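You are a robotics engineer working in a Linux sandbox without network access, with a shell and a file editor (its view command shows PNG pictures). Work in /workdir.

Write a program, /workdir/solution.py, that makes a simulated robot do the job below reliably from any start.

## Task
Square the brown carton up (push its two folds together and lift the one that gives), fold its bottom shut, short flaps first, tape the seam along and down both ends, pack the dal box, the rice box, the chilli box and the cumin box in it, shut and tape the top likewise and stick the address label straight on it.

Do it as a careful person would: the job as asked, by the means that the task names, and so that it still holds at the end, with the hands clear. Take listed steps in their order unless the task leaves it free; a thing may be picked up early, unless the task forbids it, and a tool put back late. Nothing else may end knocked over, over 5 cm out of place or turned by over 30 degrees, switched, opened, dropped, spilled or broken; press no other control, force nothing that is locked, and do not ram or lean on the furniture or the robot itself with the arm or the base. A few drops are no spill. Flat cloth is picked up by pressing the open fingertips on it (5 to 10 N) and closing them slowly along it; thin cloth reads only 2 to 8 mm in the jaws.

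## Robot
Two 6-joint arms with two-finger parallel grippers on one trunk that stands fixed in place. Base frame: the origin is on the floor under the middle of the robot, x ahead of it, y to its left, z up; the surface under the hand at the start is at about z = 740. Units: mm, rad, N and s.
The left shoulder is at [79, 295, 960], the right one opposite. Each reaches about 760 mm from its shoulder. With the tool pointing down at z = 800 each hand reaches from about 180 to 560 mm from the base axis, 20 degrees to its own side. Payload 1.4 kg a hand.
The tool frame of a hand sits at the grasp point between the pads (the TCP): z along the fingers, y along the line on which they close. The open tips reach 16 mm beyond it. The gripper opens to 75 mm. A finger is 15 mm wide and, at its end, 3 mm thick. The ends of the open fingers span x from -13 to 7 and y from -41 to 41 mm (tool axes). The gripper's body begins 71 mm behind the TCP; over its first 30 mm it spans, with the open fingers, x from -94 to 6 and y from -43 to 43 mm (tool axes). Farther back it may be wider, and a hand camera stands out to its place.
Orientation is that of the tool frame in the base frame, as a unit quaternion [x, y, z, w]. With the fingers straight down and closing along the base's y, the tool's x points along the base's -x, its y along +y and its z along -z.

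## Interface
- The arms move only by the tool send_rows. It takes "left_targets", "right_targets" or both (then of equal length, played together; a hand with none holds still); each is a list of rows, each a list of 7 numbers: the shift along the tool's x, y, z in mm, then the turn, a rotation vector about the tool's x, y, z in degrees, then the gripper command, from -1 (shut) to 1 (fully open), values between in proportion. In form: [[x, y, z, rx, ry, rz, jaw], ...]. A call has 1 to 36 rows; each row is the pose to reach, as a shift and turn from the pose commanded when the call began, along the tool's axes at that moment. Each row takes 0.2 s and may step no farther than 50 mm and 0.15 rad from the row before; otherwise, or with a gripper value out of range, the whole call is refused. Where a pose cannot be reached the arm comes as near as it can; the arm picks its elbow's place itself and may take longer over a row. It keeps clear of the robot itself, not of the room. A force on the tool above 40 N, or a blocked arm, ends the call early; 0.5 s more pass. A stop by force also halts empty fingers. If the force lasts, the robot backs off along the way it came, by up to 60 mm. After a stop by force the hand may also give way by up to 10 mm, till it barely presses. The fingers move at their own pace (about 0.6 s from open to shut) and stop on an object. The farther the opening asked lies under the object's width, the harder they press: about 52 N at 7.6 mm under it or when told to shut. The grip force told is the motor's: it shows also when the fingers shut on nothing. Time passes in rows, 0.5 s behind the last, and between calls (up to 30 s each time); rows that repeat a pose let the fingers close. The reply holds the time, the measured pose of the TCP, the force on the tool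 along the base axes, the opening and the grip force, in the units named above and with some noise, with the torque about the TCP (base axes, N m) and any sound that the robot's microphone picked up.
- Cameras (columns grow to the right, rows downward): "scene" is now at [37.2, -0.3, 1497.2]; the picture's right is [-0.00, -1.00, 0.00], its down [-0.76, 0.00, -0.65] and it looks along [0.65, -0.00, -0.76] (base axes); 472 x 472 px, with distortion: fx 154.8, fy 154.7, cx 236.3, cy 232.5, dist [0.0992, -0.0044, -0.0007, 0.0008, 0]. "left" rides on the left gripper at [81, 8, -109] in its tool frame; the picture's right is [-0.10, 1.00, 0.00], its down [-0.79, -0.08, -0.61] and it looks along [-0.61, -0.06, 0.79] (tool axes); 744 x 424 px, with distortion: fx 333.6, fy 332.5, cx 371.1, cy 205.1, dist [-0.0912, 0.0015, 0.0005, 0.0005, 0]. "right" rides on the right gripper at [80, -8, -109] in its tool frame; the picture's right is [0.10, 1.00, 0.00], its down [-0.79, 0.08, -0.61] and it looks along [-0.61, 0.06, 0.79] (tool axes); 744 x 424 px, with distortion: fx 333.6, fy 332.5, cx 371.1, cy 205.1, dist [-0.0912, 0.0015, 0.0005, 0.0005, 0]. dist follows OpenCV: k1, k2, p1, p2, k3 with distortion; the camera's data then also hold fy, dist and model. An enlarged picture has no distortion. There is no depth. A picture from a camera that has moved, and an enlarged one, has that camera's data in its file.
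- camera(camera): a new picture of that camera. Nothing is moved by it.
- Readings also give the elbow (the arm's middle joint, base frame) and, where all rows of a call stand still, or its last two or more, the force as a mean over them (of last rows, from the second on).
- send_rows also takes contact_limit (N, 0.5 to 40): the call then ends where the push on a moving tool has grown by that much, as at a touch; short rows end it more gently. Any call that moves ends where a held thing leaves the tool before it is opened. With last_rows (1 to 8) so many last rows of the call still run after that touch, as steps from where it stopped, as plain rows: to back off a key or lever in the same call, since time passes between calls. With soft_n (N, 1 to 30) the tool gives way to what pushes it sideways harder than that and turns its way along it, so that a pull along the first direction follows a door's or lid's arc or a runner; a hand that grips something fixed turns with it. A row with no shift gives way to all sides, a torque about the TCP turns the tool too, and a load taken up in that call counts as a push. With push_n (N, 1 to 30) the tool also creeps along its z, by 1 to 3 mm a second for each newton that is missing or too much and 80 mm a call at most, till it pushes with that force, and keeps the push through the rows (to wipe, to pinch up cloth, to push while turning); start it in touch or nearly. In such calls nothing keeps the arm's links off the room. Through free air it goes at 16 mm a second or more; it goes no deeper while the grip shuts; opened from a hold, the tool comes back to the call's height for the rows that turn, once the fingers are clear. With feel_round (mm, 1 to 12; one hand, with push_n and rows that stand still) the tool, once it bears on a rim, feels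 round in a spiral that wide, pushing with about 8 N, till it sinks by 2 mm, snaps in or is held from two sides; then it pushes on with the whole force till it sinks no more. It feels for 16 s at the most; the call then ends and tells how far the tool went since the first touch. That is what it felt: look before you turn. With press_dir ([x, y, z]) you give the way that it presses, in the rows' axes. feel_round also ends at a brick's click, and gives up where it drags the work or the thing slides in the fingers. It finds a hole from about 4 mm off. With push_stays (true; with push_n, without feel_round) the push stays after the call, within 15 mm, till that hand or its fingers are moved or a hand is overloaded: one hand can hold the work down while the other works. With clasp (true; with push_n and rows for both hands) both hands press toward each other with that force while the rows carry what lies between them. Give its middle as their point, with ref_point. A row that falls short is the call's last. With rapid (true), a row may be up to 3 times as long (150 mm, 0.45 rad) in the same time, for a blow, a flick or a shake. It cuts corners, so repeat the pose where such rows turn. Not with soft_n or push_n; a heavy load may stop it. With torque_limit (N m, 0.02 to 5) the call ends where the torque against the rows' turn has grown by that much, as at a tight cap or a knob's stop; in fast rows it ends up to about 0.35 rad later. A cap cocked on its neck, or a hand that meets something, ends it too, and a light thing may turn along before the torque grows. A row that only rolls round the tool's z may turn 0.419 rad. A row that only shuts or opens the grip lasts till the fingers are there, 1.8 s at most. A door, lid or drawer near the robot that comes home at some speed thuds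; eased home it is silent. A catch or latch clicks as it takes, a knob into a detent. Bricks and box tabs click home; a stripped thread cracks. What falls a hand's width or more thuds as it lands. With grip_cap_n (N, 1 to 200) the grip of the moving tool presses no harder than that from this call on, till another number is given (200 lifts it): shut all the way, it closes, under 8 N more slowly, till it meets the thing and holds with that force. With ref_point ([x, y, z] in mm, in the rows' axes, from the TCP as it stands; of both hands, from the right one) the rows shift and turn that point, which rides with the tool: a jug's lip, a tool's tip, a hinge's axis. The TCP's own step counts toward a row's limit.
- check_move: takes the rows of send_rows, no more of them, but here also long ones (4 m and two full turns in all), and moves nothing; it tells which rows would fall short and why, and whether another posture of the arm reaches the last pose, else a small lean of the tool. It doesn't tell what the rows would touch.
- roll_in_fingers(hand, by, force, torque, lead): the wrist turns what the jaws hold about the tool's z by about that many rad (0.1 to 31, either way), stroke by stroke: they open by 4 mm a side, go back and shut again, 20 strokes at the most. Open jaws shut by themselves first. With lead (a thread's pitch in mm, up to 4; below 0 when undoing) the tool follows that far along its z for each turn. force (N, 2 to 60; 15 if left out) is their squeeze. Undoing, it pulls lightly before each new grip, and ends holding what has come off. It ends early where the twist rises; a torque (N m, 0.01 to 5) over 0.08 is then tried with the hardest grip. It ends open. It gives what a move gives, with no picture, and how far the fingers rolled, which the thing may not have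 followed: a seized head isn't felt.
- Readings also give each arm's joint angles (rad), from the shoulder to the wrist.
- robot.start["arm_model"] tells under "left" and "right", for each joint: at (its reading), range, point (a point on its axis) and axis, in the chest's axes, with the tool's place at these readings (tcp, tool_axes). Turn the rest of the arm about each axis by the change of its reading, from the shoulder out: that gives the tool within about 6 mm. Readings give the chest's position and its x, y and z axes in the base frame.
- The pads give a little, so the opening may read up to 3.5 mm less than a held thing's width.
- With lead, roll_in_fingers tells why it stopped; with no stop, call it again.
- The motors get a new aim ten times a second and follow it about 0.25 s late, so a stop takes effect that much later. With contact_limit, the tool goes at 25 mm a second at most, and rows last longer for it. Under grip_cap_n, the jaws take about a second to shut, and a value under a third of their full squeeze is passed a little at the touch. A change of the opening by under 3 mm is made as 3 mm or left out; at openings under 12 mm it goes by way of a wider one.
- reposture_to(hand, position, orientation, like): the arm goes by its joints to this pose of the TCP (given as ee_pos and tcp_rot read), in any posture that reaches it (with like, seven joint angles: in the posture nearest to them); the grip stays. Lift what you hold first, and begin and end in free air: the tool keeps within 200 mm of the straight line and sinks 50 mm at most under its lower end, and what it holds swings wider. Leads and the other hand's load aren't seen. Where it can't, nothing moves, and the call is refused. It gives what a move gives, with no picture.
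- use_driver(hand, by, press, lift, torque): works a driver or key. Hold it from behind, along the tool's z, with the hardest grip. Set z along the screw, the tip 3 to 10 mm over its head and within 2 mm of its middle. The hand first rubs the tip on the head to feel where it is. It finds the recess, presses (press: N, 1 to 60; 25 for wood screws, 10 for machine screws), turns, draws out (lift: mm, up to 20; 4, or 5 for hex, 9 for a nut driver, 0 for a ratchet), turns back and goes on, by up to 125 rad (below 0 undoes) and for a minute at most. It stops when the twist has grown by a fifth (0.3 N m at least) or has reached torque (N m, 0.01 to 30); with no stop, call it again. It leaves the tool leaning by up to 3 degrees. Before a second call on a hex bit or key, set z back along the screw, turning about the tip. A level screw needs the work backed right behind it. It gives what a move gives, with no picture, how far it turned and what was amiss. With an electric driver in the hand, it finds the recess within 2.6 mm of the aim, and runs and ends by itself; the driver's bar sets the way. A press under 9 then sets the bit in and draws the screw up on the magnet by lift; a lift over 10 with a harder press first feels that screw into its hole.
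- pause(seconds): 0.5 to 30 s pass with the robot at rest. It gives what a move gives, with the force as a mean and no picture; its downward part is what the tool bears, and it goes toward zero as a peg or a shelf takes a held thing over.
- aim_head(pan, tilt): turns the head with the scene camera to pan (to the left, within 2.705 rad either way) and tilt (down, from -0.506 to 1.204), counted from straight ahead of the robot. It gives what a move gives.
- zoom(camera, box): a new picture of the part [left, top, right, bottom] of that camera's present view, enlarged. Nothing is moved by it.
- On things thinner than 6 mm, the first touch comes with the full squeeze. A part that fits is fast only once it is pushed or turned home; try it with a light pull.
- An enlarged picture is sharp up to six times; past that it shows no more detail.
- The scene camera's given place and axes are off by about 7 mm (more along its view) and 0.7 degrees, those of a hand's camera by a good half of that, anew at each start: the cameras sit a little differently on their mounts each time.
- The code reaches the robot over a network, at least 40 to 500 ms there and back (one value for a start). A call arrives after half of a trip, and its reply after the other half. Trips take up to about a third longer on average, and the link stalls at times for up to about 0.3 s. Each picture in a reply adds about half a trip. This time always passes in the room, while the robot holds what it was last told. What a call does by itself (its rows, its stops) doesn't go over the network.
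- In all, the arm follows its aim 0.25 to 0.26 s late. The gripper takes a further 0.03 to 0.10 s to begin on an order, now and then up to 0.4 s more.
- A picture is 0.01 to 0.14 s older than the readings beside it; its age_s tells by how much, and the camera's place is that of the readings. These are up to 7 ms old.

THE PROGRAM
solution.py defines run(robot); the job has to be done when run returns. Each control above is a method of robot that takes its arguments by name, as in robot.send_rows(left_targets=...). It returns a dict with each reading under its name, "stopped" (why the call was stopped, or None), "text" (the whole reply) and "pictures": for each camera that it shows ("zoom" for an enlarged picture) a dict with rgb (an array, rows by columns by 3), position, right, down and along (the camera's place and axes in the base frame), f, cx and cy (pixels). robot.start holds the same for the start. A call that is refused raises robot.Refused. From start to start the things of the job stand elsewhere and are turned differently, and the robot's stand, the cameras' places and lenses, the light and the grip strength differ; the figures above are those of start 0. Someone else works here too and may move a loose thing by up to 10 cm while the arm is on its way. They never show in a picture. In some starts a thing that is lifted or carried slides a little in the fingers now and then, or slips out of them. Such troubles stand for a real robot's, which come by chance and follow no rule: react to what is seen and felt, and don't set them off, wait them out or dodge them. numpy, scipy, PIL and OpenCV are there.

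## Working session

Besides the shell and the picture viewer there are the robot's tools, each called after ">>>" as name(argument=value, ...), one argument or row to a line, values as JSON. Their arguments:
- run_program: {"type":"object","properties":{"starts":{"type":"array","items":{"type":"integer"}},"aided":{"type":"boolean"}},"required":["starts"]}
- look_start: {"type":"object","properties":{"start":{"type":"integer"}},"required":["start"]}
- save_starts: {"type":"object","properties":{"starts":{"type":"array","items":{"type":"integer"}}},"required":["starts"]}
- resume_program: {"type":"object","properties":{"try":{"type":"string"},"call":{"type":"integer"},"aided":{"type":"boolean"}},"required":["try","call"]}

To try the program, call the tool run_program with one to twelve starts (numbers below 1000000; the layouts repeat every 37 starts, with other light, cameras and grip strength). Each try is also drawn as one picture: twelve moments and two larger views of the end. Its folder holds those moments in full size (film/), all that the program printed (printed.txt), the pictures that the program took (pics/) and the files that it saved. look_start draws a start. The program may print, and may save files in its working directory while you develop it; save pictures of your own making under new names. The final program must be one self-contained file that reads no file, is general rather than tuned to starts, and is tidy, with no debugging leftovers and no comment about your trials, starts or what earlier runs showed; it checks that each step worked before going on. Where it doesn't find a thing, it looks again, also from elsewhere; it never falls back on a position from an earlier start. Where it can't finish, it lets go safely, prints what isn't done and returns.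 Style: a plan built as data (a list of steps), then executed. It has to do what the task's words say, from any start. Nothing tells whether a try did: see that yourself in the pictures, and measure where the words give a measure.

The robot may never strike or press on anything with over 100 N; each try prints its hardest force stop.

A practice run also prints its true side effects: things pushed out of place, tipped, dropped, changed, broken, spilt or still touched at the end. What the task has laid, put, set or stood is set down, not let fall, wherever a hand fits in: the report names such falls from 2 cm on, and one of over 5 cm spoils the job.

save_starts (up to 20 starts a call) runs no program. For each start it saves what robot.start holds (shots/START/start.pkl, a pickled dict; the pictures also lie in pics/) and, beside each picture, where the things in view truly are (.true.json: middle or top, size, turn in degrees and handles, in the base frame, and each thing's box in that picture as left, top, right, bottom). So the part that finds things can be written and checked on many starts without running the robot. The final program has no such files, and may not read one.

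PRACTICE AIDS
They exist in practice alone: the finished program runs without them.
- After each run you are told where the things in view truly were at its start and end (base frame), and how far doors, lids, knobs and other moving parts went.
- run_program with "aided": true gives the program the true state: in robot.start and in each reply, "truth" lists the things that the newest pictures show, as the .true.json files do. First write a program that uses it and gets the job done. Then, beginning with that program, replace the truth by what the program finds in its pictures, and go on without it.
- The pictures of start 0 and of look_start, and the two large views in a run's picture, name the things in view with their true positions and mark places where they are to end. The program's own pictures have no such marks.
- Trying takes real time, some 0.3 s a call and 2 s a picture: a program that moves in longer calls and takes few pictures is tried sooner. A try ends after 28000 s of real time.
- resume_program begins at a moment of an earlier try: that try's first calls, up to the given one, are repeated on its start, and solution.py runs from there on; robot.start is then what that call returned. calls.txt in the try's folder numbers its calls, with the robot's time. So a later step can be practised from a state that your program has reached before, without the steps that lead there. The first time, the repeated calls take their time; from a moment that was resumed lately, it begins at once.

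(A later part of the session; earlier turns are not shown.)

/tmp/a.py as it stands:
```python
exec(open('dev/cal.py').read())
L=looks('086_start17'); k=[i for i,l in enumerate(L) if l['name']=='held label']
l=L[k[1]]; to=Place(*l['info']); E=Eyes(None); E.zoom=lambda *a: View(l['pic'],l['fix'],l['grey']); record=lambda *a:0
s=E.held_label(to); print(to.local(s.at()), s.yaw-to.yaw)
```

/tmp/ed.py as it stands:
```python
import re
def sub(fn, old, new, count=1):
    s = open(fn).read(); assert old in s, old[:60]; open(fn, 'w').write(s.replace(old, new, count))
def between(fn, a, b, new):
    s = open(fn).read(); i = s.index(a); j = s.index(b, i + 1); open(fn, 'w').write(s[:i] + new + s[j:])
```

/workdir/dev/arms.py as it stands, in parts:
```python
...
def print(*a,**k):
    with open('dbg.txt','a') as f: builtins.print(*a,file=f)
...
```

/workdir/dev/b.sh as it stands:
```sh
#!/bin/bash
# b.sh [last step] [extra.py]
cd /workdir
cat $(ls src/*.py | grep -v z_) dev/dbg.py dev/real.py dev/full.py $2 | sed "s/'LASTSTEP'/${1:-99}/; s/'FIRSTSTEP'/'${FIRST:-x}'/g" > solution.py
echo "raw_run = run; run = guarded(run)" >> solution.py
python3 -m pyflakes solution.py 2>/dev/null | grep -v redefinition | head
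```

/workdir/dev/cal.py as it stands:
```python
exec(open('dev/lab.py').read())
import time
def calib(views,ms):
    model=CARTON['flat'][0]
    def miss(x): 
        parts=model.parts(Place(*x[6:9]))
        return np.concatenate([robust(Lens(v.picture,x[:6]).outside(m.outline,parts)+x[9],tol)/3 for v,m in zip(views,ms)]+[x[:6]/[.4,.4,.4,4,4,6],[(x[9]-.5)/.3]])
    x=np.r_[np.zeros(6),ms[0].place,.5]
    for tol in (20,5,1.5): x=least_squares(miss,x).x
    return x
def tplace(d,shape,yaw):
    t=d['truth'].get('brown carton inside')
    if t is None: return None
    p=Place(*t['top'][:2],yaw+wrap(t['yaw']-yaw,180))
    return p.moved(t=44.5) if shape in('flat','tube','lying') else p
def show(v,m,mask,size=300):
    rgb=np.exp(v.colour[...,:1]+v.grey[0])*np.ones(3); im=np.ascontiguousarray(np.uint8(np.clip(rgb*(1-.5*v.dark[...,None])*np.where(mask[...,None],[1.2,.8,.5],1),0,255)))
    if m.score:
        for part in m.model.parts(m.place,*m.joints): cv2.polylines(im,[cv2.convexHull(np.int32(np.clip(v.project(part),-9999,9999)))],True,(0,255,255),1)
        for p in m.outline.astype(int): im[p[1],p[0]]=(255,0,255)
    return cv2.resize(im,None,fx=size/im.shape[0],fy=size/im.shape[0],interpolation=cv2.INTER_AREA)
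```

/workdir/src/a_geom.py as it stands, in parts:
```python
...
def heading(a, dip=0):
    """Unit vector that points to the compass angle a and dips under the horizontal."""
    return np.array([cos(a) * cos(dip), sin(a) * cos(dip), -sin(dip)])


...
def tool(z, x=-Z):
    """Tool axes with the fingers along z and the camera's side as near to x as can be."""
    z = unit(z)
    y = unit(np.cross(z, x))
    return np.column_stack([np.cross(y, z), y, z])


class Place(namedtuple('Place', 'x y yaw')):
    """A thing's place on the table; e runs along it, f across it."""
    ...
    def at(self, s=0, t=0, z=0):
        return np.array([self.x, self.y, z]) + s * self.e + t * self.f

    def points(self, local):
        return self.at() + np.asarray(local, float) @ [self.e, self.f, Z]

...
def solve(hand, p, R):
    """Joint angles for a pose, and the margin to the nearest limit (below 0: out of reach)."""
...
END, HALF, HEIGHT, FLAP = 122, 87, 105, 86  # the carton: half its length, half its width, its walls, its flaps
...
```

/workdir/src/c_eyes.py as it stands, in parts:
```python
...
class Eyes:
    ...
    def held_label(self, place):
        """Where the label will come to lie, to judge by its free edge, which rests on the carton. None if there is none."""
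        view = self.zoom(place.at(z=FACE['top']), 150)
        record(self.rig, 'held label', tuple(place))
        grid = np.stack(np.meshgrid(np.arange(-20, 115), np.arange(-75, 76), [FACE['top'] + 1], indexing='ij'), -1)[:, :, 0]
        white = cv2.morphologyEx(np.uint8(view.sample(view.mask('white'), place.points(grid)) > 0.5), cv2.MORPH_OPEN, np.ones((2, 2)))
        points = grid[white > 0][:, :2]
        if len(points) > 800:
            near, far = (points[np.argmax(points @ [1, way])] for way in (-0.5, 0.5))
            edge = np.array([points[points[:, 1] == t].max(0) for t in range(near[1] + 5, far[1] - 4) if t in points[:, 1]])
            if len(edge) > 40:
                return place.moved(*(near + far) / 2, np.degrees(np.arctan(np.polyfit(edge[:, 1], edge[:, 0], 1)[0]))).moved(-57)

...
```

```bash
cd /workdir && cat src/d_poses.py; cat dev/real.py dev/full.py dev/dbg.py | head -150
```

```text
# ---------------------------------------------------------------- how the hands meet the things

ROLLER = {1: np.array([196.0, 33, -6]), -1: np.array([203.0, -33, -6])}  # in the tool's axes, by the gun's face
ROLLER_RADIUS, ROLLER_SIDE, ROLLER_SAG = 12, 29, 8
GUN_MIDDLE, GUN_WEIGHT = np.array([70.0, 0, -6]), 3.8


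def eased(hand, p, R, point=(0, 0, 0), room=0):
    """Goal with the point of the tool at p, tilted outward as far as the wrist needs, also to draw back by room."""
    across = heading(bearing(p - arm_base(hand)) - 90)
    goals = [Goal(p - tilted @ point, tilted) for tilted in (rot(across, a) @ R for a in range(0, 70, 3))]
    return next((g for g in goals if all(solve(hand, g.p - d * g.R[:, 2], g.R)[1] > 3 for d in {0, room})), goals[0])


def margin(goals):
    return min(solve(h, g.p, g.R)[1] for h, g in goals.items())


def on_gun(place, taping, lift=0, held=False, gap=None):
    """The right hand on the handle of the lying gun; for taping its camera faces the roller."""
    R = tool(-Z, place.e if taping else -place.e)
    p, R, _ = eased('right', place.at(0 if taping else -25, 0, 763 + lift), R)
    return {'right': loaded('right', p, R, [(held * GUN_WEIGHT * Z, place.at(GUN_MIDDLE[0], 0, p[2]))], gap)}


def rolling(c, face, s, t, z, force=(0, 0, 0)):
    """The gun with its roller at (s, t, z) of the carton: upright, or level if it lay with its plate up (face -1)."""
    R = tool(c.f, heading(c.yaw, 87 if face > 0 else 34) * [-face, -face, 1])
    at = c.at(s, t, z)
    p = at - R @ ROLLER[face]
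    return {'right': loaded('right', p, R, [(GUN_WEIGHT * Z, p + R @ GUN_MIDDLE), (np.array(force), at)])}


def holding(c, z, down, back=0, s=55, t=0, away=0):
    """The left fingers flat on both long flaps."""
    R = tool(heading(c.yaw + 189, 20))
    tip = c.at(s, t, z + 2)
    return {'left': loaded('left', tip - R @ [7, 0, 16], R, [(away * c.f - down * Z - back * c.e, tip)], 70)}


def squeezing(c, line, z, force=0, out=0, twist=0, drag=0):
    """Both fingertips on opposite walls, on the line through the middle with that bearing. Twist and drag are further forces."""
    along = np.abs(c.local(c.at() + heading(line)))
    radius = 1 / max(along / [END, HALF]) + out
    goals = {}
    for h, s in SIDE.items():
        tip = c.at(0, 0, z) + s * radius * heading(line)
        arm = bearing(tip - arm_base(h))
        aim = arm - s * np.clip(s * wrap(arm - line - 90 - 90 * s), np.interp(tip[0], [300, 380], [10, -50]), 50)
        goals[h] = touch(h, tip, tool(heading(aim, np.interp(z, [810, 890], [43, 30]))), s * (twist * heading(line + 90) - force * heading(line)) + drag, 0)
    return goals


def clasping(c, z, roll, force=0, out=0, weight=0.5, loose=False):
    """The carton on a spit: the shut left fingers as a pivot, the open right ones to drive it.

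    The wrists need a slant. A loose carton would shear with a slant across the open fingers, so for it that turns downward."""
    goals = {}
    for h, s in SIDE.items():
        tip = c.at(s * (END + out), 0, z)
        for slant in np.arange(0.1, 0.6, 0.01):
            aside = slant * rot(c.e, np.interp(roll, [25, 115], [38, 96])) @ c.f if loose else slant * c.f - 0.08 * Z
            axis = unit(aside - s * c.e)
            R = tool(axis, rot(c.e, roll) @ c.f) if loose else rot(axis, -s * roll) @ tool(axis, c.f)
            if solve(h, tip - R @ FINGERTIP, R)[1] > 7:
                break
        goals[h] = touch(h, tip, R, -s * force * c.e + weight * Z * (force > 0), 0 if s > 0 else 64 if loose else 50)
    return goals


def on_short_flaps(c, z, angle, off=0, force=0, hands=HANDS, t=0):
    """A fingertip on the outside of each short flap, which is folded by that angle."""
    goals = {}
    for h in hands:
        s = SIDE[h]
        up, outside = cos(angle) * Z - s * sin(angle) * c.e, sin(angle) * Z + s * cos(angle) * c.e
        R = tool(heading(c.yaw + 90 + 107 * s, np.interp(angle, [0, 60, 90, 150], [12, 15, 25, 65])))
        goals[h] = touch(h, c.at(118 * s, t, z) + 60 * up + (6 + off) * outside, R, -force * outside, 0)
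    return goals


def spreading(c, z, angle, s=15, force=0):
    """A fingertip on the inside of each long flap, which leans out by that angle."""
    goals = {}
    for h, side in SIDE.items():
        tip = c.at(s * side, -side * (77 + 68 * sin(angle)), z + 68 * cos(angle))
        goals[h] = touch(h, tip, tool(heading(c.yaw - 90 - 50 * side, 56)), -side * force * c.f, 0)
    return goals


def crease(angle):
    """How far from its fold a long flap is pushed at that angle, and how hard."""
    return np.interp(angle, [0, 40, 90], [64, 68, 61]), np.interp(angle, [0, 12, 65, 95], [0, 7.5, 7.5, 12])


def backing(angle):
    """The force that keeps the carton in place meanwhile."""
    return np.interp(angle, [0, 12, 40, 85], [0, 7.5, 7.5, 0])


def on_near_flap(c, z, angle, lever, force=0, off=0):
    """The left fingertips on the outside of the near long flap."""
    up, outside = cos(angle) * Z + sin(angle) * c.f, sin(angle) * Z - cos(angle) * c.f
    R = tool(heading(c.yaw + 225, np.interp(angle, [0, 90], [15, 45])))
    return {'left': touch('left', c.at(-28, -83, z) + lever * up + (8 + off) * outside, R, -force * outside, 0)}


def on_far_flap(c, z, angle, lever, force=0, off=0):
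    """The flat of the right fingers behind the far long flap, slanting toward it as far as the wrist allows."""
    up, outside = cos(angle) * Z - sin(angle) * c.f, sin(angle) * Z + cos(angle) * c.f
    tip = c.at(-12, 83, z) + lever * up + (11 + off) * outside
    for slant in np.arange(0.22, -0.4, -0.02):
        R = tool(c.e - slant * outside + 0.15 * sin(angle) * c.f - 0.05 * Z, -outside)
        if solve('right', tip - R @ FINGERTIP, R)[1] > 4 + force / 2:
            break
    return {'right': touch('right', tip, R, -force * outside, 0)}


BRIDGE_TIP = 74


def bridging(c, z, lift=0, force=0, back=0, brace=0):
    """The back edge of the right fingers, level, across both short flaps, with the wrist clear of the far long flap."""
    axis = heading(c.yaw - 4 - back / 20, 52 - lift / 10 - back / 13)
    R = rot(axis, -16) @ tool(axis, Z)
    p = c.at(BRIDGE_TIP - back, 33, z + lift + back / 10) - R @ [-6, 0, 16]
    return {'right': loaded('right', p, R, [(-force * Z - brace * c.f, c.at(20, 25, z))], 0)}


def prising(c, angle, floor, force=0, out=0):
    """A fingertip on each fold of the flat carton, the right one raised with its wall by that angle."""
    give = np.interp(angle, [15, 100], [0, 10])
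    tips = {'left': c.at(121 - give + out, 0, floor['left'] + np.interp(angle, [40, 80], [0, 8])),
            'right': c.at(-120 - give - 170 * cos(angle) - out, 0, floor['right'] + 170 * sin(angle))}
    push = force * unit(tips['left'] - tips['right'])
    down = np.interp(angle, [30, 50], [3, 0]) * (force > 0)
    return {'left': touch('left', tips['left'], leaning(c, -np.interp(angle, [15, 80], [40, 50])), -push * [1, 1, 0] - down * Z, 0),
            'right': touch('right', tips['right'], leaning(c, np.interp(angle, [2, 60], [35, 50])), push, 0)}


def leaning(c, angle):
    return tool(sin(angle) * c.e + cos(angle) * heading(c.yaw - 90, 75), -c.f)


def overbending(c, angle, radius=168, force=0):
    """The right fingertip on the raised fold, past the upright."""
    tip = c.at(-130 - radius * cos(angle), 0, TABLE + 4 + radius * sin(angle))
    return {'right': touch('right', tip, leaning(c, np.interp(angle, [101, 135], [50, 25])), -force * Z, 0)}


SQUEEZE = {'dal': 36, 'rice': 36, 'chilli': 14, 'cumin': 14}
Grip = namedtuple('Grip', 'turn shift lean')
SLOTS = {'dal': (62, 39, -20, 15), 'rice': (62, -39, -20, 15), 'chilli': (-73, 40, 26, -22), 'cumin': (-73, -40, 26, -22)}


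CARRYING_GRIPS = [Grip(turn, 0, lean) for lean in (0, 12, 24) for turn in (0, 180)]


def packing_grips(name):
    return [Grip(turn, *SLOTS[name][2:]) for turn in (0, 180)]


def gripping(place, grip):
    along = heading(place.yaw + grip.turn)
    return tool(sin(grip.lean) * along - cos(grip.lean) * Z, along)


def on_box(place, box, grip, lift=0, gap=None, back=0):
    """The left fingers across a box, shifted and leaning along it, and drawn back along themselves."""
    R, half = gripping(place, grip), box.height / 2
    middle = R.T @ (-grip.shift * heading(place.yaw + grip.turn) - (half - 13) * Z)
    p, R, _ = eased('left', place.at(z=TABLE + half + lift), R, middle, 45 * (lift < 20))
    return {'left': Goal(p - back * R[:, 2], R, gap)}


def over_slot(c, box, lift, across=1, along=1):
    """The left hand with a box over its place in the carton, or that part of the way there from the carton's middle."""
    s, t, shift, lean = SLOTS[box.name]
    return on_box(c.moved(s * along, t * across), box, Grip(0, shift, lean), lift + 8)


def peering(p):
    """The left hand's camera at p, with what lies under it in view beyond the fingers."""
    arm = bearing(p - arm_base('left'))
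    R = tool(heading(arm, 60) + 0.35 * heading(arm + 90), heading(arm + 90) - 0.2 * heading(arm))
    return {'left': eased('left', p, R, (81, 8, -109))._replace(gap=75)}


def facing_end(c, z, back=0):
    """The right hand's camera at that height, with the carton's right end in view between the open fingers."""
    R = tool(heading(c.yaw, 48 - back / 4))
    return {'right': Goal(c.at(-END - 215 - back, 0, z + back / 2) - R @ (80, -8, -109), R, 75)}


def awkward(place, box, grip):
    """By how many degrees the left hand has to depart from that grip on the box, or more where it can't reach."""
    goals = on_box(place, box, grip)
    slant = np.degrees(np.arccos(0.9999 * goals['left'].R[:, 2] @ gripping(place, grip)[:, 2]))
    return slant + grip.lean / 10 + 5 * max(0, 3 - margin(goals)) + 5 * max(0, 3 - margin(on_box(place, box, grip, 130)))


def on_label(place, s, z, gap=None, dip=20):
    """The right fingers above and below the label's end, their tips at s along it."""
    return {'right': touch('right', place.at(s, 0, z), tool(heading(place.yaw, dip), -place.f), gap=gap)}


def nudging(hand, tip):
    """Shut fingers that point steeply down."""
    return {hand: eased(hand, tip, tool(-Z, heading(bearing(tip - arm_base(hand)))), FINGERTIP)._replace(gap=0)}


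def pressing(hand, tip, force=0):
    """A shut fingertip from above."""
    return {hand: touch(hand, tip, tool(heading(bearing(tip - arm_base(hand)), 55)), -force * Z, 0)}
def record(rig, name, info):
    pic = dict(list(rig.state['pictures'].values())[0]); pic['rgb'] = cv2.imencode('.png', pic['rgb'])[1]; E = JOB[0].eyes
    with open('looks.pkl', 'ab') as f: pickle.dump(dict(name=name, info=info, pic=pic, truth={t['name']: t for t in rig.state.get('truth', [])}, time=rig.state['time'], poses={h: rig.pose(h) for h in HANDS}, fix=E.fix, grey=E.grey), f)
def truth_place(rig, what, yaw, shape=None):
    t = T(rig, {'carton': 'brown carton inside', 'tape gun': 'red tape gun', 'label': 'address label'}.get(what, what))
    if t is None: return None
    if what == 'carton':
        p = Place(*t['top'][:2], yaw + wrap(t['yaw'] - yaw, 180)); return p.moved(t=44.5) if shape == 'lying' else p
    if what == 'tape gun': return Place(*t['centre'][:2], yaw + wrap(t['yaw'] - yaw)).moved(*((-55, 17) if t['tilt'] < 90 else (-62, -17)))
    return Place(*t['centre'][:2], yaw + wrap(t['yaw'] + 90 * (what == 'label') - yaw, 180))
def compare(rig, what, place, note, shape=None, tol=7):
    tol += 8 * what.endswith('box')
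    tp = place and truth_place(rig, what, place.yaw, shape); e = np.r_[tp.local(place.at()), place.yaw - tp.yaw].round() if tp else None
    with open('err.txt', 'a') as f: builtins.print(round(rig.state['time']), what, shape, note, place and np.round(place), e, file=f)
    if place is None or tp and (np.abs(e) > [tol, tol, 3]).any(): log('   ?eye', what, shape, note, place and np.round(place), 'err', e)
def patch_eyes():
    find, cm, bb, gb, cal, srch = Eyes.find, Eyes.carton, Eyes.box_below, Eyes.gun_below, Eyes.calibrate, Eyes.searches
    def f(self, what, finder, guess, *a):
        m = find(self, what, finder, guess, *a); shape = getattr(self, '_shape', None) if what == 'carton' else None
        record(self.rig, what, ('scene', guess and tuple(guess), shape))
        if self.fix.any(): compare(self.rig, what, m.place, '%.2f %s' % (m.score, m.joints[1:] if isinstance(m.joints, Box) else np.round(m.joints)), shape)
        if guess and m.place.distance(guess) > 30: log('   moved', what, np.round(guess), np.round(m.place))
        return m
    def c(self, guess, shape): self._shape = shape; return cm(self, guess, shape)
    def b(self, name, guess):
        p = bb(self, name, guess); record(self.rig, name + ' box', ('left', tuple(guess), None)); compare(self.rig, name + ' box', p[0], 'hand %s' % str(p[1] and p[1][1:]), tol=14); return p
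    def g(self, guess, spread):
        p = gb(self, guess, spread); record(self.rig, 'tape gun', ('right', tuple(guess), None)); compare(self.rig, 'tape gun', p, 'hand%d rise %d' % (spread, self.gun_rise), tol=14 + spread); return p
    def k(self): cal(self); log('   fix', self.fix.round(2))
    def s(self, z, hand):
        for n, v in enumerate(srch(self, z, hand)):
            if n or JOB[0].spot: log('   search', n, z, hand)
            yield v
    Eyes.find, Eyes.carton, Eyes.box_below, Eyes.gun_below, Eyes.calibrate, Eyes.searches = f, c, b, g, k, s
patch_eyes()
def gun_true(rig):
    t = T(rig, 'red tape gun')
    if t is None or 'handles' not in t: return None
    p, R = rig.pose('right'); F = JOB[0].eyes.gun_face; u0, w0 = R[:, 0], -F * R[:, 2]; G0 = np.column_stack([u0, np.cross(u0, w0), w0]); c = np.array(t['centre'], float)
    def f(x):
        G = Rotation.from_rotvec(x).as_matrix() @ G0
        return np.r_[G @ [-93.5, 17, 0] - (t['handles'][0] - c), 1.5 * (np.degrees(np.arccos(G[2, 2])) - t['tilt']), (G[:2, 0] @ [-sin(t['yaw']), cos(t['yaw'])]) * 90, x * 2]
    G = Rotation.from_rotvec(least_squares(f, np.zeros(3)).x).as_matrix() @ G0
    return c + G @ [141, 50, 0], p + R @ ROLLER[F]
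def grep(job, tag, pic=False):
    rig = job.rig
    if pic and PICS: job.eyes.zoom(job.carton.at(0, 0, 870), 260)
    rep(rig, tag)
    if 10 < rig.gap('right') < 35 and rig.pose('right')[0][2] > 900:
        g = gun_true(rig)
        if g: log('      roller true', truec(job).local(g[0]).round(), round(g[0][2]), 'err', (g[0] - g[1]).round())
def truec(job): return truth_place(job.rig, 'carton', job.carton.yaw) or job.carton
PICS = True
def run(robot):
    job = Job(robot); restore(job); first = getattr(job, 'step', 0) + (0 if not hasattr(job, 'done') else job.done)
    if 'FIRSTSTEP'.isdigit(): first = int('FIRSTSTEP')
    for k, (what, step, *args) in list(enumerate(PLAN))[first:LAST]:
        job.step, job.done = k, 0
        log('==', k, what, 'call', NCALL[0], 't=%.0f' % job.rig.state['time'])
        step(job, *args)
        if k == 0: log('== spot', np.round(job.spot), 'flat', np.round(job.flat_spot), 'park', np.round(job.gun_park))
        job.done = 1; job.rig.pause(0.5); save_state(job.rig)
    log('== END', 't=%.0f' % job.rig.state['time'])
LAST = int('LASTSTEP')
# ======== development hooks
import os, pickle, glob, builtins, traceback
np.set_printoptions(suppress=True, linewidth=200)
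def log(*a):
    with open('dbg.txt', 'a') as f: builtins.print(*a, file=f)
def T(rig, name):
    for t in rig.state.get('truth', []):
        if t['name'] == name: return t
def cstate(rig):
    o = {}
    for t in rig.state.get('truth', []):
        n = t['name']
        if n.startswith('brown'):
            n = ''.join(w[0] for w in n.split()[2:]) or 'C'
            o[n] = t['now'] if 'now' in t else (t.get('centre', t.get('top')), t.get('yaw'), t.get('tilt'))
    return ' '.join('%s:%s' % (k, str(o[k]).replace('.0', '').replace(' ', '')) for k in (('i',) if 'i' in o else ('C',)) + ('lw','lbf','rbf','fbf','bbf','ltf','rtf','ftf','btf') if k in o and (k in 'iC' or min(abs(o[k]), abs(o[k] - 90)) > 2.2))
def rep(rig, tag='', hands=HANDS):
    o = []
    for h in hands:
        p, R = rig.pose(h)
        if np.linalg.norm(p - REST[h].p) < 30: continue
        o.append('%s tip%s e%s F%s g%.0f' % (h[0], rig.tip(h).round().astype(int), (p - rig.aim[h].p).round().astype(int), np.round(rig.state[h + '_contact_force']).astype(int), rig.gap(h)))
    log('%s t=%.0f' % (tag, rig.state['time']), ' | '.join(o), cstate(rig))
_send, _call = Rig.send, Rig.call
def send(self, rows, options):
    for h in rows[0]:
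        ms = [solve(h, *r[h][:2]) for r in rows]; k = int(np.argmin([m[1] for m in ms]))
        if ms[k][1] < 0.3: log('  !! reach', h, k, len(rows), rows[k][h].p.round(), ms[k][0].round(), round(ms[k][1], 1), [f.name + ':%d' % f.lineno for f in traceback.extract_stack()[-5:-2]])
    try: _send(self, rows, options)
    finally: save_state(self)
def call(self, name, **a):
    if name == 'reposture_to': log('  !! resync', a['hand'], (self.pose(a['hand'])[0] - REST[a['hand']].p).round())
    r = _call(self, name, **a); NCALL[0] += 1
    extra = [l for l in r['text'].split('\n') if l and not l.startswith(('time','left_','right_','chest','head pan','left joints','right joints'))]
    if name in ('send_rows', 'pause') and (extra or r['stopped']): log('  ##', round(r['time']), ' '.join(extra)[:330 if 'reach' in r['text'] else 70])
    return r
Rig.send, Rig.call = send, call
JOB = [None]; NCALL = [0]
def key(s): return np.r_[s['left_ee_pos'], s['right_ee_pos']]
def save_state(rig):
    d = {k: v for k, v in vars(JOB[0]).items() if k not in ('rig', 'eyes')}; E = JOB[0].eyes
    if JOB[0].spot is not None and not os.path.exists('rooms.pkl'): pickle.dump((E.edges.free, E.fixed.free, E.wide), open('rooms.pkl', 'wb'))
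    e = {k: v for k, v in vars(E).items() if k not in ('rig', 'edges', 'fixed', 'wide') and not k.startswith('_')}
    with open('state2.pkl', 'ab') as f: pickle.dump((rig.state['time'], key(rig.state), pack(rig.aim), pack(d), pack(e)), f)
def pack(v):
    if isinstance(v, (Place, Goal, Box)): return ('@', type(v).__name__, tuple(v))
    if isinstance(v, dict): return {k: pack(x) for k, x in v.items()}
    if isinstance(v, list): return [pack(x) for x in v]
    return v
def unpack(v):
    if isinstance(v, tuple) and len(v) == 3 and isinstance(v[0], str) and v[0] == '@': return globals()[v[1]](*v[2])
    if isinstance(v, dict): return {k: unpack(x) for k, x in v.items()}
    if isinstance(v, list): return [unpack(x) for x in v]
    return v
def states(fn):
    with open(fn, 'rb') as f:
        while True:
            try: yield pickle.load(f)
            except EOFError: return
def restore(job):
    JOB[0] = job; s = job.rig.state; best = None
    if s['time'] == 0: return
    for fn in sorted(glob.glob('/workdir/runs/*/state2.pkl'))[::-1]:
        for e in states(fn):
            if -0.01 < s['time'] - e[0] < 4 and np.abs(e[1] - key(s)).max() < 3 and (best is None or e[0] > best[0]): best = e; src = fn
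        if best and abs(best[0] - s['time']) < 0.01: break
    if best:
        job.rig.aim = unpack(best[2]); vars(job).update(unpack(best[3])); vars(job.eyes).update(unpack(best[4]))
        E = job.eyes; E.edges, E.fixed = Room.__new__(Room), Room.__new__(Room); E.edges.free, E.fixed.free, E.wide = pickle.load(open(src.replace('state2', 'rooms'), 'rb'))
    log('restored', best and best[0], s['time'])

def guarded(f):
    def run(robot):
        try: f(robot)
        except Exception: log(traceback.format_exc()[-200:].replace('\n', ' '))
        try: robot.camera(camera='scene')
        except Exception: pass
    return run
```

```bash
cd /workdir && python3 - <<'E'
exec(open('dev/ed.py').read())
sub('src/c_eyes.py', "for t in range(near[1] + 5, far[1] - 4) if t in points[:, 1]])", "for t in np.arange(near[1] + 5, far[1] - 4) if t in points[:, 1]])")
E
python3 /tmp/a.py; cat dev/at.sh dev/tapes.py dev/f.sh; ls runs | tail -12
```

```text
[-19.99 -12.54] -1.0488004634221681
#!/bin/bash
# at.sh run step : number of the call before that step
t=$(grep "^== $2 " /workdir/runs/$1/dbg.txt | sed 's/.*t=//'); awk -v t=$t '$2<t+0.6 && $4=="pause"{l=$0} END{print l}' /workdir/runs/$1/calls.txt
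import re,sys,glob
for fn in sorted(sum((glob.glob('runs/%s*/dbg.txt'%r) for r in sys.argv[1:]),[])):
    L=open(fn).read().split('\n'); row=None; step=''
    for k,l in enumerate(L):
        if l.startswith('== '): step=l.split()[1]
        w=l.split(' ')[0]
        if w in('side','touch') and (row is None): row=[fn[5:16],step]
        if row is None: continue
        if 'heard' in l: row.append('r'*('rip' in l)+'S'*('snap' in l))
        if 'left the tool' in l: row.append('SLIP')
        if 'roller true' in l:
            v=[round(float(x)) for x in re.findall(r'-?\d+\.?\d*',l)]; top=929 if int(step)<12 else 845
            w=L[k-1].split(' ')[0]
            row.append('%s(%d,%d,%d)'%(w[0],v[0],v[1],v[2]-top)+('e%s'%v[3:] if w in('side','mid') else '').replace(' ',''))
        if w in('bare','taped') or l.startswith('==') and len(row)>2: print(*row,l[:16].split(' t=')[0]); row=None
    if row: print(*row)
#!/bin/bash
grep -v 'heard: rip' | sed 's/  */ /g; s/\[ /[/g; s/,None//; s/\.0\b//g; s/\. / /g; s/\.\]/]/g' | cut -c1-${W:-190}
082_start9
083_start9
084_start9
085_start9
086_start10
086_start11
086_start12
086_start13
086_start14
086_start15
086_start17
086_start18
```

```bash
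cd /workdir && FIRST=7 dev/b.sh 11 && dev/at.sh 086_start15 7; dev/at.sh 086_start18 16; dev/at.sh 086_start13 7;  dev/at.sh 086_start14 7; grep -n "^==" runs/086_start15/dbg.txt
```

```text
141 301.7 s pause
371 795.0 s pause
171 380.4 s pause
166 381.0 s pause
1:== 0 find the things call 0 t=0
3:== spot [448.  41.  93.] flat [447.  66.  93.] park [ 380. -480.   43.]
4:== 1 make room call 49 t=37
6:== 2 square the carton up call 61 t=66
12:== 3 lay the tape gun ready call 95 t=150
13:== 4 stand the carton bottom up call 97 t=152
20:== 5 fold the short flaps of the bottom call 117 t=204
24:== 6 fold the long flaps of the bottom call 125 t=244
29:== 7 tape one end and half the seam of the bottom call 141 t=302
```

>>> resume_program(
  try="086_start15",
  call=141,
  aided=true,
)

```text
start 15: the program ran to its end; ended at 663 s after 162 calls; force stops 0; side effects: none; picture: runs/087_start15/film.png
truly, at the start (base frame, mm): dal box middle [427.0, 452.0, 773.0], turned -58.0 degrees; brown carton inside top [422.0, 110.0, 828.0], turned -97.0 degrees; rice box middle [607.0, 303.0, 773.0], turned 112.0 degrees; chilli box middle [427.0, 333.0, 770.0], turned -61.0 degrees; cumin box middle [582.0, 441.0, 770.0], turned 34.0 degrees; address label middle [652.0, -219.0, 815.0], turned -98.0 degrees; brown carton back bottom flap middle [352.0, -52.0, 752.0], turned to 0.0 degrees (shut 90.0, open 0.0); brown carton left bottom flap middle [382.0, 151.0, 749.0], turned to 0.0 degrees (shut 90.0, open 0.0); brown carton front bottom flap middle [373.0, 116.0, 742.0], turned to 0.0 degrees (shut 90.0, open 0.0); brown carton back wall middle [445.0, -64.0, 752.0], turned to 178.0 degrees (shut 90.0, open 0.0); brown carton left wall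 middle [471.0, 139.0, 749.0], turned to 2.0 degrees (shut 90.0, open 0.0); brown carton back top flap middle [538.0, -76.0, 752.0], turned to 0.0 degrees (shut 90.0, open 0.0); brown carton left top flap middle [560.0, 128.0, 749.0], turned to 0.0 degrees (shut 90.0, open 0.0); red tape gun middle [428.0, -274.0, 769.0], turned 14.0 degrees; brown carton front top flap middle [559.0, 92.0, 742.0], turned to 0.0 degrees (shut 90.0, open 0.0)
truly, at the end (base frame, mm): dal box middle [427.0, 452.0, 773.0], turned -58.0 degrees; brown carton inside top [432.0, 42.0, 921.0], turned 93.0 degrees; rice box middle [607.0, 303.0, 773.0], turned 112.0 degrees; chilli box middle [331.0, 440.0, 770.0], turned 4.0 degrees; cumin box middle [582.0, 441.0, 770.0], turned 34.0 degrees; address label middle [652.0, -219.0, 815.0], turned -98.0 degrees; red tape gun middle [414.0, -415.0, 769.0], turned 47.0 degrees
truly, parts that move: brown carton back bottom flap turns from 90 (shut) to 0 (open) degrees: 0 at the start, -1.5 to 90.4 on the way, 90.3 at the end; brown carton left bottom flap turns from 90 (shut) to 0 (open) degrees: 0 at the start, 0 to 148.9 on the way, 91 at the end; brown carton front bottom flap turns from 90 (shut) to 0 (open) degrees: 0 at the start, -1.5 to 90.3 on the way, 90.3 at the end; brown carton back wall turns from 90 (shut) to 0 (open) degrees: 178 at the start, 45 to 178 on the way, 91.5 at the end; brown carton left wall turns from 90 (shut) to 0 (open) degrees: 2 at the start, 2 to 135 on the way, 88.5 at the end; brown carton back top flap turns from 90 (shut) to 0 (open) degrees: 0 at the start, -2.9 to 4 on the way, -0 at the end; brown carton left top flap turns from 90 (shut) to 0 (open) degrees: 0 at the start, 0 to 0 on the way,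 -0 at the end; brown carton front top flap turns from 90 (shut) to 0 (open) degrees: 0 at the start, -2.6 to 5.6 on the way, 1.3 at the end
```

```bash
cd /workdir; python3 dev/tapes.py 087; cat runs/087_start15/dbg.txt | W=170 dev/f.sh | grep -v "roller true" | head -70
```

```text
087_start15 7 t(-75,-3,12) S s(-51,-119,-27)e[2,-25,-19] r r f(-139,-1,-33) r w(-138,0,-57) r r w(-140,4,-3) r t(-119,3,12) r r m(8,9,12)e[5,-29,-16] S taped
087_start15 10 t(-70,1,12) S s(-49,-120,-27)e[1,-26,-19] r f(-135,-2,-34) r w(-136,0,-59) r r w(-134,-2,-5) r t(-107,2,12) r r r m(21,3,12)e[3,-28,-16] S taped
restored 301.7 301.7
== 7 tape one end and half the seam of the bottom call 0 t=302
 ?eye tape gun None hand12 rise 0 [377 -500 43] err [-19 10 -4]
 ?eye tape gun None hand4 rise 0 [379 -497 43] err [-16 9 -4]
touch t=337 l tip[448 98 928] e[64 -32 93] F[0 0 18] g70 | r tip[474 -30 1161] e[0 1 -11] F[-1 0 -2] g22 i:([447,45,921],-84) rbf:93.6
 ## 339 heard: snap
side t=345 l tip[448 98 928] e[64 -32 93] F[0 0 18] g70 | r tip[363 -19 1121] e[-2 1 -25] F[-2 -1 -5] g22 i:([456,46,921],-84) rbf:93.6 ftf:-2.6
feel t=360 l tip[446 95 928] e[63 -29 91] F[0 -1 17] g70 | r tip[489 -85 1116] e[7 -26 -60] F[0 -5 -5] g22 i:([452,46,921],-84) rbf:93.6
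wall t=362 l tip[446 95 928] e[63 -29 91] F[0 0 16] g70 | r tip[486 -84 1093] e[11 -44 -60] F[2 -6 -3] g22 i:([452,46,921],-84) rbf:93.6
wall t=366 l tip[446 95 929] e[63 -29 91] F[0 0 16] g70 | r tip[491 -79 1148] e[12 -38 -71] F[2 -5 -2] g22 i:([448,48,921],-85) rbf:93.6
top t=389 l tip[449 96 931] e[44 -23 71] F[-1 0 12] g70 | r tip[484 -63 1158] e[2 5 34] F[0 1 5] g22 i:([449,53,921],-85) rbf:93.6
mid t=396 l tip[449 96 931] e[44 -23 71] F[0 0 12] g70 | r tip[476 84 1158] e[4 -9 33] F[-1 -2 5] g22 i:([448,53,921],-85) rbf:93.6
 ## 399 heard: snap
taped t=418 l tip[449 96 931] e[44 -22 71] F[-1 0 12] g70 i:([448,53,921],-85) rbf:93.6 btf:4
 !! reach right 29 35 [467 -224 968] [-6 41 63 95 32 -112] -6.8 ['tape:1537', 'taped_end:701', 'swing:239']
 ## 427 right hand out of reach, approached as far as the arm can: row 29 (row 29: joint 4 at its end (1 is at the shoulder); short by 17 mm and 0.087 rad)
 !! reach right 2 3 [467 -224 968] [-6 41 63 95 32 -112] -6.8 ['run:1823', 'tape:1537', 'taped_end:704']
 ## 428 right hand out of reach, approached as far as the arm can: row 1 (row 1: joint 4 at its end (1 is at the shoulder); short by 30 mm and 0.087 rad)
 !! reach right 0 31 [463 -252 970] [-9 37 66 92 36 -105] -3.6 ['taped_end:705', 'rest:250', 'swing:239']
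 !! resync right [-58 5 58]
 end 68
== 8 turn the carton round call 67 t=446
lag [-0 0 1] t=464 l tip[365 128 907] e[-8 8 -16] F[-1 4 0] g0 | r tip[533 -46 908] e[20 -17 2] F[2 -3 0] g0 i:([431,28,921],-46) rbf:93.6
lag [0 -0 3] t=481 l tip[389 105 908] e[-8 11 -16] F[-1 3 0] g0 | r tip[505 -22 907] e[17 -16 1] F[0 -4 0] g0 i:([422,19,921],42) rbf:93.4
lag [-0 1 -1] t=482 l tip[384 99 907] e[-10 9 -18] F[-2 2 0] g0 | r tip[509 -19 907] e[19 -16 1] F[1 -3 -1] g0 i:([424,17,921],45) rbf:93.4
 moved carton [448 41 225] [428 15 225]
lag [-2 -1 2] t=498 l tip[445 164 904] e[8 15 -8] F[0 4 0] g0 | r tip[452 -81 905] e[4 -13 -7] F[1 -4 1] g0 i:([431,41,921],92) rbf:93.1
== 9 hold the flaps of the bottom down call 91 t=506
held t=520 l tip[433 98 929] e[61 -32 89] F[0 0 19] g70 i:([430,41,921],93) rbf:93.1
== 10 tape the other end and half of the bottom call 95 t=521
 ?eye tape gun None hand12 rise 0 [385 -488 43] err [-17 10 -5]
 ?eye tape gun None hand4 rise 0 [385 -485 43] err [-15 8 -5]
touch t=555 l tip[434 99 928] e[62 -31 89] F[0 0 19] g70 | r tip[452 -29 1160] e[-1 2 -9] F[0 0 -5] g22 i:([430,41,921],93) rbf:93.1
 ## 558 heard: snap
side t=564 l tip[433 99 928] e[62 -31 89] F[0 -1 20] g70 | r tip[340 -17 1121] e[-4 -1 -19] F[-3 -1 -5] g22 i:([437,41,921],93) rbf:93.1 btf:-2.9
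feel t=576 l tip[431 94 929] e[61 -30 87] F[0 0 17] g70 | r tip[461 -89 1115] e[6 -26 -55] F[0 -4 -5] g22 i:([434,41,921],93) rbf:93.1
wall t=579 l tip[431 94 929] e[61 -30 87] F[-1 0 17] g70 | r tip[460 -85 1091] e[10 -41 -60] F[1 -7 -3] g22 i:([433,41,921],93) rbf:93.1
wall t=583 l tip[431 94 930] e[61 -30 87] F[0 -1 18] g70 | r tip[462 -82 1145] e[9 -36 -71] F[0 -6 -5] g22 i:([432,42,922],93) rbf:93.1
top t=607 l tip[433 98 931] e[41 -21 67] F[0 -1 12] g70 | r tip[462 -61 1158] e[1 3 31] F[0 -1 5] g22 i:([432,42,921],93) rbf:93.1
mid t=614 l tip[433 98 931] e[41 -20 67] F[0 0 13] g70 | r tip[455 84 1158] e[1 -9 31] F[0 -1 4] g22 i:([432,42,921],93) rbf:93.1
 ## 616 heard: snap
taped t=635 l tip[433 98 931] e[41 -20 67] F[0 0 13] g70 i:([432,42,921],93) rbf:93.1
 end 58
== END t=663
```

```bash
cd /workdir && cat > /tmp/b.py <<'E'
exec(open('dev/cal.py').read())
for z in (919,835):
  for c in (Place(448,53,95),Place(432,42,93),Place(410,10,85),Place(470,70,103),Place(420,-30,77),Place(420,150,107)):
    o=[]
    for dip,turn,back in ((48,0,0),(30,0,70),(52,0,0),(56,0,0),(48,-10,0),(40,-10,70),(48,-20,0),(40,-20,70),(48,0,70),(55,0,70)):
        R = tool(heading(c.yaw+turn, dip)); p=c.at(-END,0,z+back/2)-(215+back)*heading(c.yaw+turn)- R @ (80, -8, -109)
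        o.append(round(solve('right',p,R)[1]))
    print(z,tuple(c),o)
E
python3 /tmp/b.py; cat src/a_geom.py | sed -n 1,164p
```

```text
919 (448, 53, 95) [31, -5, 32, 33, 45, 25, 52, 40, 13, 18]
919 (432, 42, 93) [35, -1, 36, 37, 48, 27, 52, 40, 17, 22]
919 (410, 10, 85) [41, 7, 43, 44, 50, 32, 42, 41, 24, 28]
919 (470, 70, 103) [12, -34, 14, 16, 30, 8, 45, 29, -12, -2]
919 (420, -30, 77) [44, 8, 45, 46, 43, 32, 36, 39, 25, 29]
919 (420, 150, 107) [21, -19, 22, 23, 38, 21, 52, 40, 3, 8]
835 (448, 53, 95) [34, 7, 36, 37, 48, 32, 52, 40, 21, 24]
835 (432, 42, 93) [36, 7, 37, 38, 48, 32, 49, 40, 22, 25]
835 (410, 10, 85) [41, 8, 43, 44, 41, 35, 33, 31, 25, 28]
835 (470, 70, 103) [26, -20, 27, 28, 39, 24, 49, 39, 10, 16]
835 (420, -30, 77) [43, 8, 43, 44, 33, 35, 25, 24, 25, 29]
835 (420, 150, 107) [33, 4, 33, 33, 48, 35, 52, 40, 21, 25]
"""Squares up a flat carton, tapes its bottom, packs four boxes, tapes the top and labels it."""
import re
from collections import namedtuple
from itertools import groupby, product

import cv2
import numpy as np
from scipy import ndimage
from scipy.optimize import least_squares
from scipy.spatial.transform import Rotation

# ---------------------------------------------------------------- geometry (mm, N; angles in degrees)

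X, Y, Z = np.eye(3)
TABLE = 740.0
SIDE = {'left': 1, 'right': -1}
HANDS = tuple(SIDE)


def unit(v):
    return np.asarray(v, float) / np.linalg.norm(v)


def sin(a):
    return np.sin(np.radians(a))


def cos(a):
    return np.cos(np.radians(a))


def wrap(a, period=360):
    return (a + period / 2) % period - period / 2


def rot(axis, a):
    return Rotation.from_rotvec(unit(axis) * a, degrees=True).as_matrix()


def heading(a, dip=0):
    """Unit vector that points to the compass angle a and dips under the horizontal."""
    return np.array([cos(a) * cos(dip), sin(a) * cos(dip), -sin(dip)])


def bearing(v):
    return np.degrees(np.arctan2(v[1], v[0]))


def tool(z, x=-Z):
    """Tool axes with the fingers along z and the camera's side as near to x as can be."""
    z = unit(z)
    y = unit(np.cross(z, x))
    return np.column_stack([np.cross(y, z), y, z])


class Place(namedtuple('Place', 'x y yaw')):
    """A thing's place on the table; e runs along it, f across it."""

    @property
    def e(self):
        return heading(self.yaw)

    @property
    def f(self):
        return heading(self.yaw - 90)

    def at(self, s=0, t=0, z=0):
        return np.array([self.x, self.y, z]) + s * self.e + t * self.f

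    def points(self, local):
        return self.at() + np.asarray(local, float) @ [self.e, self.f, Z]

    def moved(self, s=0, t=0, turn=0):
        return Place(*self.at(s, t)[:2], self.yaw + turn)

    def toward(self, other, part):
        return Place(*(np.array(self) + part * (np.array(other) - np.array(self))))

    def distance(self, other):
        return np.hypot(self.x - other.x, self.y - other.y)

    def local(self, points):
        d = np.asarray(points, float)[..., :2] - self[:2]
        return np.stack([d @ self.e[:2], d @ self.f[:2]], -1)


# ---------------------------------------------------------------- the arms' model

LOW = np.degrees([-2.583, -1.535, 0.035, -1.535, 0.035, -2.059])
HIGH = np.degrees([3.019, 2.059, 3.054, 1.535, 3.106, 2.059])
UPPER, FORE, KINK, LINK = 264.0, 252.25, 13.76, 73.9
WRIST_TO_TCP = np.array([44.0, 0, 166.5])
FINGERTIP = np.array([-3.0, 0, 16])
STIFFNESS = np.array([80, 80, 80, 10, 10, 10]) * 1000.0  # N mm per rad


def arm_base(hand):
    return np.array([60.0, 300 * SIDE[hand], 960])


def chain(hand, q):
    """TCP, tool axes and the (point, axis) of each joint."""
    s, base = SIDE[hand], arm_base(hand)
    plane = rot(Z, -s * q[0])
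    along = lambda a: plane @ [sin(a), 0, cos(a)]
    pitch = q[1] + q[2] + q[3]
    shoulder = base + plane @ [20, 0, 0]
    elbow = shoulder + UPPER * along(q[1])
    fore = elbow + FORE * along(q[1] + q[2] - KINK)
    wrist = fore + LINK * along(pitch)
    link = plane @ rot(Y, pitch)
    R = link @ rot(X, -s * (q[4] - 90)) @ rot(Z, -s * q[5])
    joints = [(base, -s * Z), (shoulder, plane[:, 1]), (elbow, plane[:, 1]), (fore, plane[:, 1]),
              (wrist, -s * link[:, 0]), (wrist, -s * R[:, 2])]
    return wrist + R @ WRIST_TO_TCP, R, joints


def solve(hand, p, R):
    """Joint angles for a pose, and the margin to the nearest limit (below 0: out of reach)."""
    s = SIDE[hand]
    wrist = p - R @ WRIST_TO_TCP - arm_base(hand)
    M = rot(Z, bearing(wrist)).T @ R
    pitch = wrap(np.degrees(np.arctan2(M[0, 2], M[2, 2])) - 135) + 135
    bend = -np.degrees(np.arcsin(np.clip(M[1, 2], -1, 1)))
    roll = bearing(((rot(Y, pitch) @ rot(X, bend)).T @ M)[:, 0])
    r, z = np.hypot(*wrist[:2]) - 20 - LINK * sin(pitch), wrist[2] - LINK * cos(pitch)
    span = np.hypot(r, z)
    elbow = np.degrees(np.arccos(np.clip((span ** 2 - UPPER ** 2 - FORE ** 2) / (2 * UPPER * FORE), -1, 1)))
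    lift = np.degrees(np.arctan2(r, z) - np.arctan2(FORE * sin(elbow), UPPER + FORE * cos(elbow)))
    q = np.array([-s * bearing(wrist), lift, elbow + KINK, pitch - lift - elbow - KINK, 90 - s * bend, -s * roll])
    return q, min((q - LOW).min(), (HIGH - q).min(), (UPPER + FORE - span) / 2)


Goal = namedtuple('Goal', 'p R gap', defaults=[None])


def loaded(hand, p, R, loads, gap=None):
    """The command that keeps the soft arm at (p, R) while it exerts the (force, point) loads."""
    q, margin = solve(hand, p, R)
    p0, R0, joints = chain(hand, q)
    torque = np.array([sum(np.cross(at - point, force) @ axis for force, at in loads) for point, axis in joints])
    p1, R1, _ = chain(hand, np.clip(q + np.degrees(torque / STIFFNESS), LOW + 1.5, HIGH - 1.5))
    return Goal(p1, R1, gap)


def touch(hand, tip, R, force=(0, 0, 0), gap=None):
    """Goal that puts the fingertips at tip, pushing with that force."""
    return loaded(hand, tip - R @ FINGERTIP, R, [(np.asarray(force, float), tip)], gap)


class Trouble(Exception):
    """A step did not work."""


class Slipped(Trouble):
    """What a hand carried has left its fingers."""


# ---------------------------------------------------------------- the things

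END, HALF, HEIGHT, FLAP = 122, 87, 105, 86  # the carton: half its length, half its width, its walls, its flaps
FACE = {'bottom': TABLE + HEIGHT + FLAP - 2, 'top': TABLE + HEIGHT}  # height of the side that is being shut
BOXES = {'dal': (100, 50, 66), 'rice': (100, 50, 66), 'chilli': (85, 45, 60), 'cumin': (85, 45, 60)}
Box = namedtuple('Box', 'name length width height')
```

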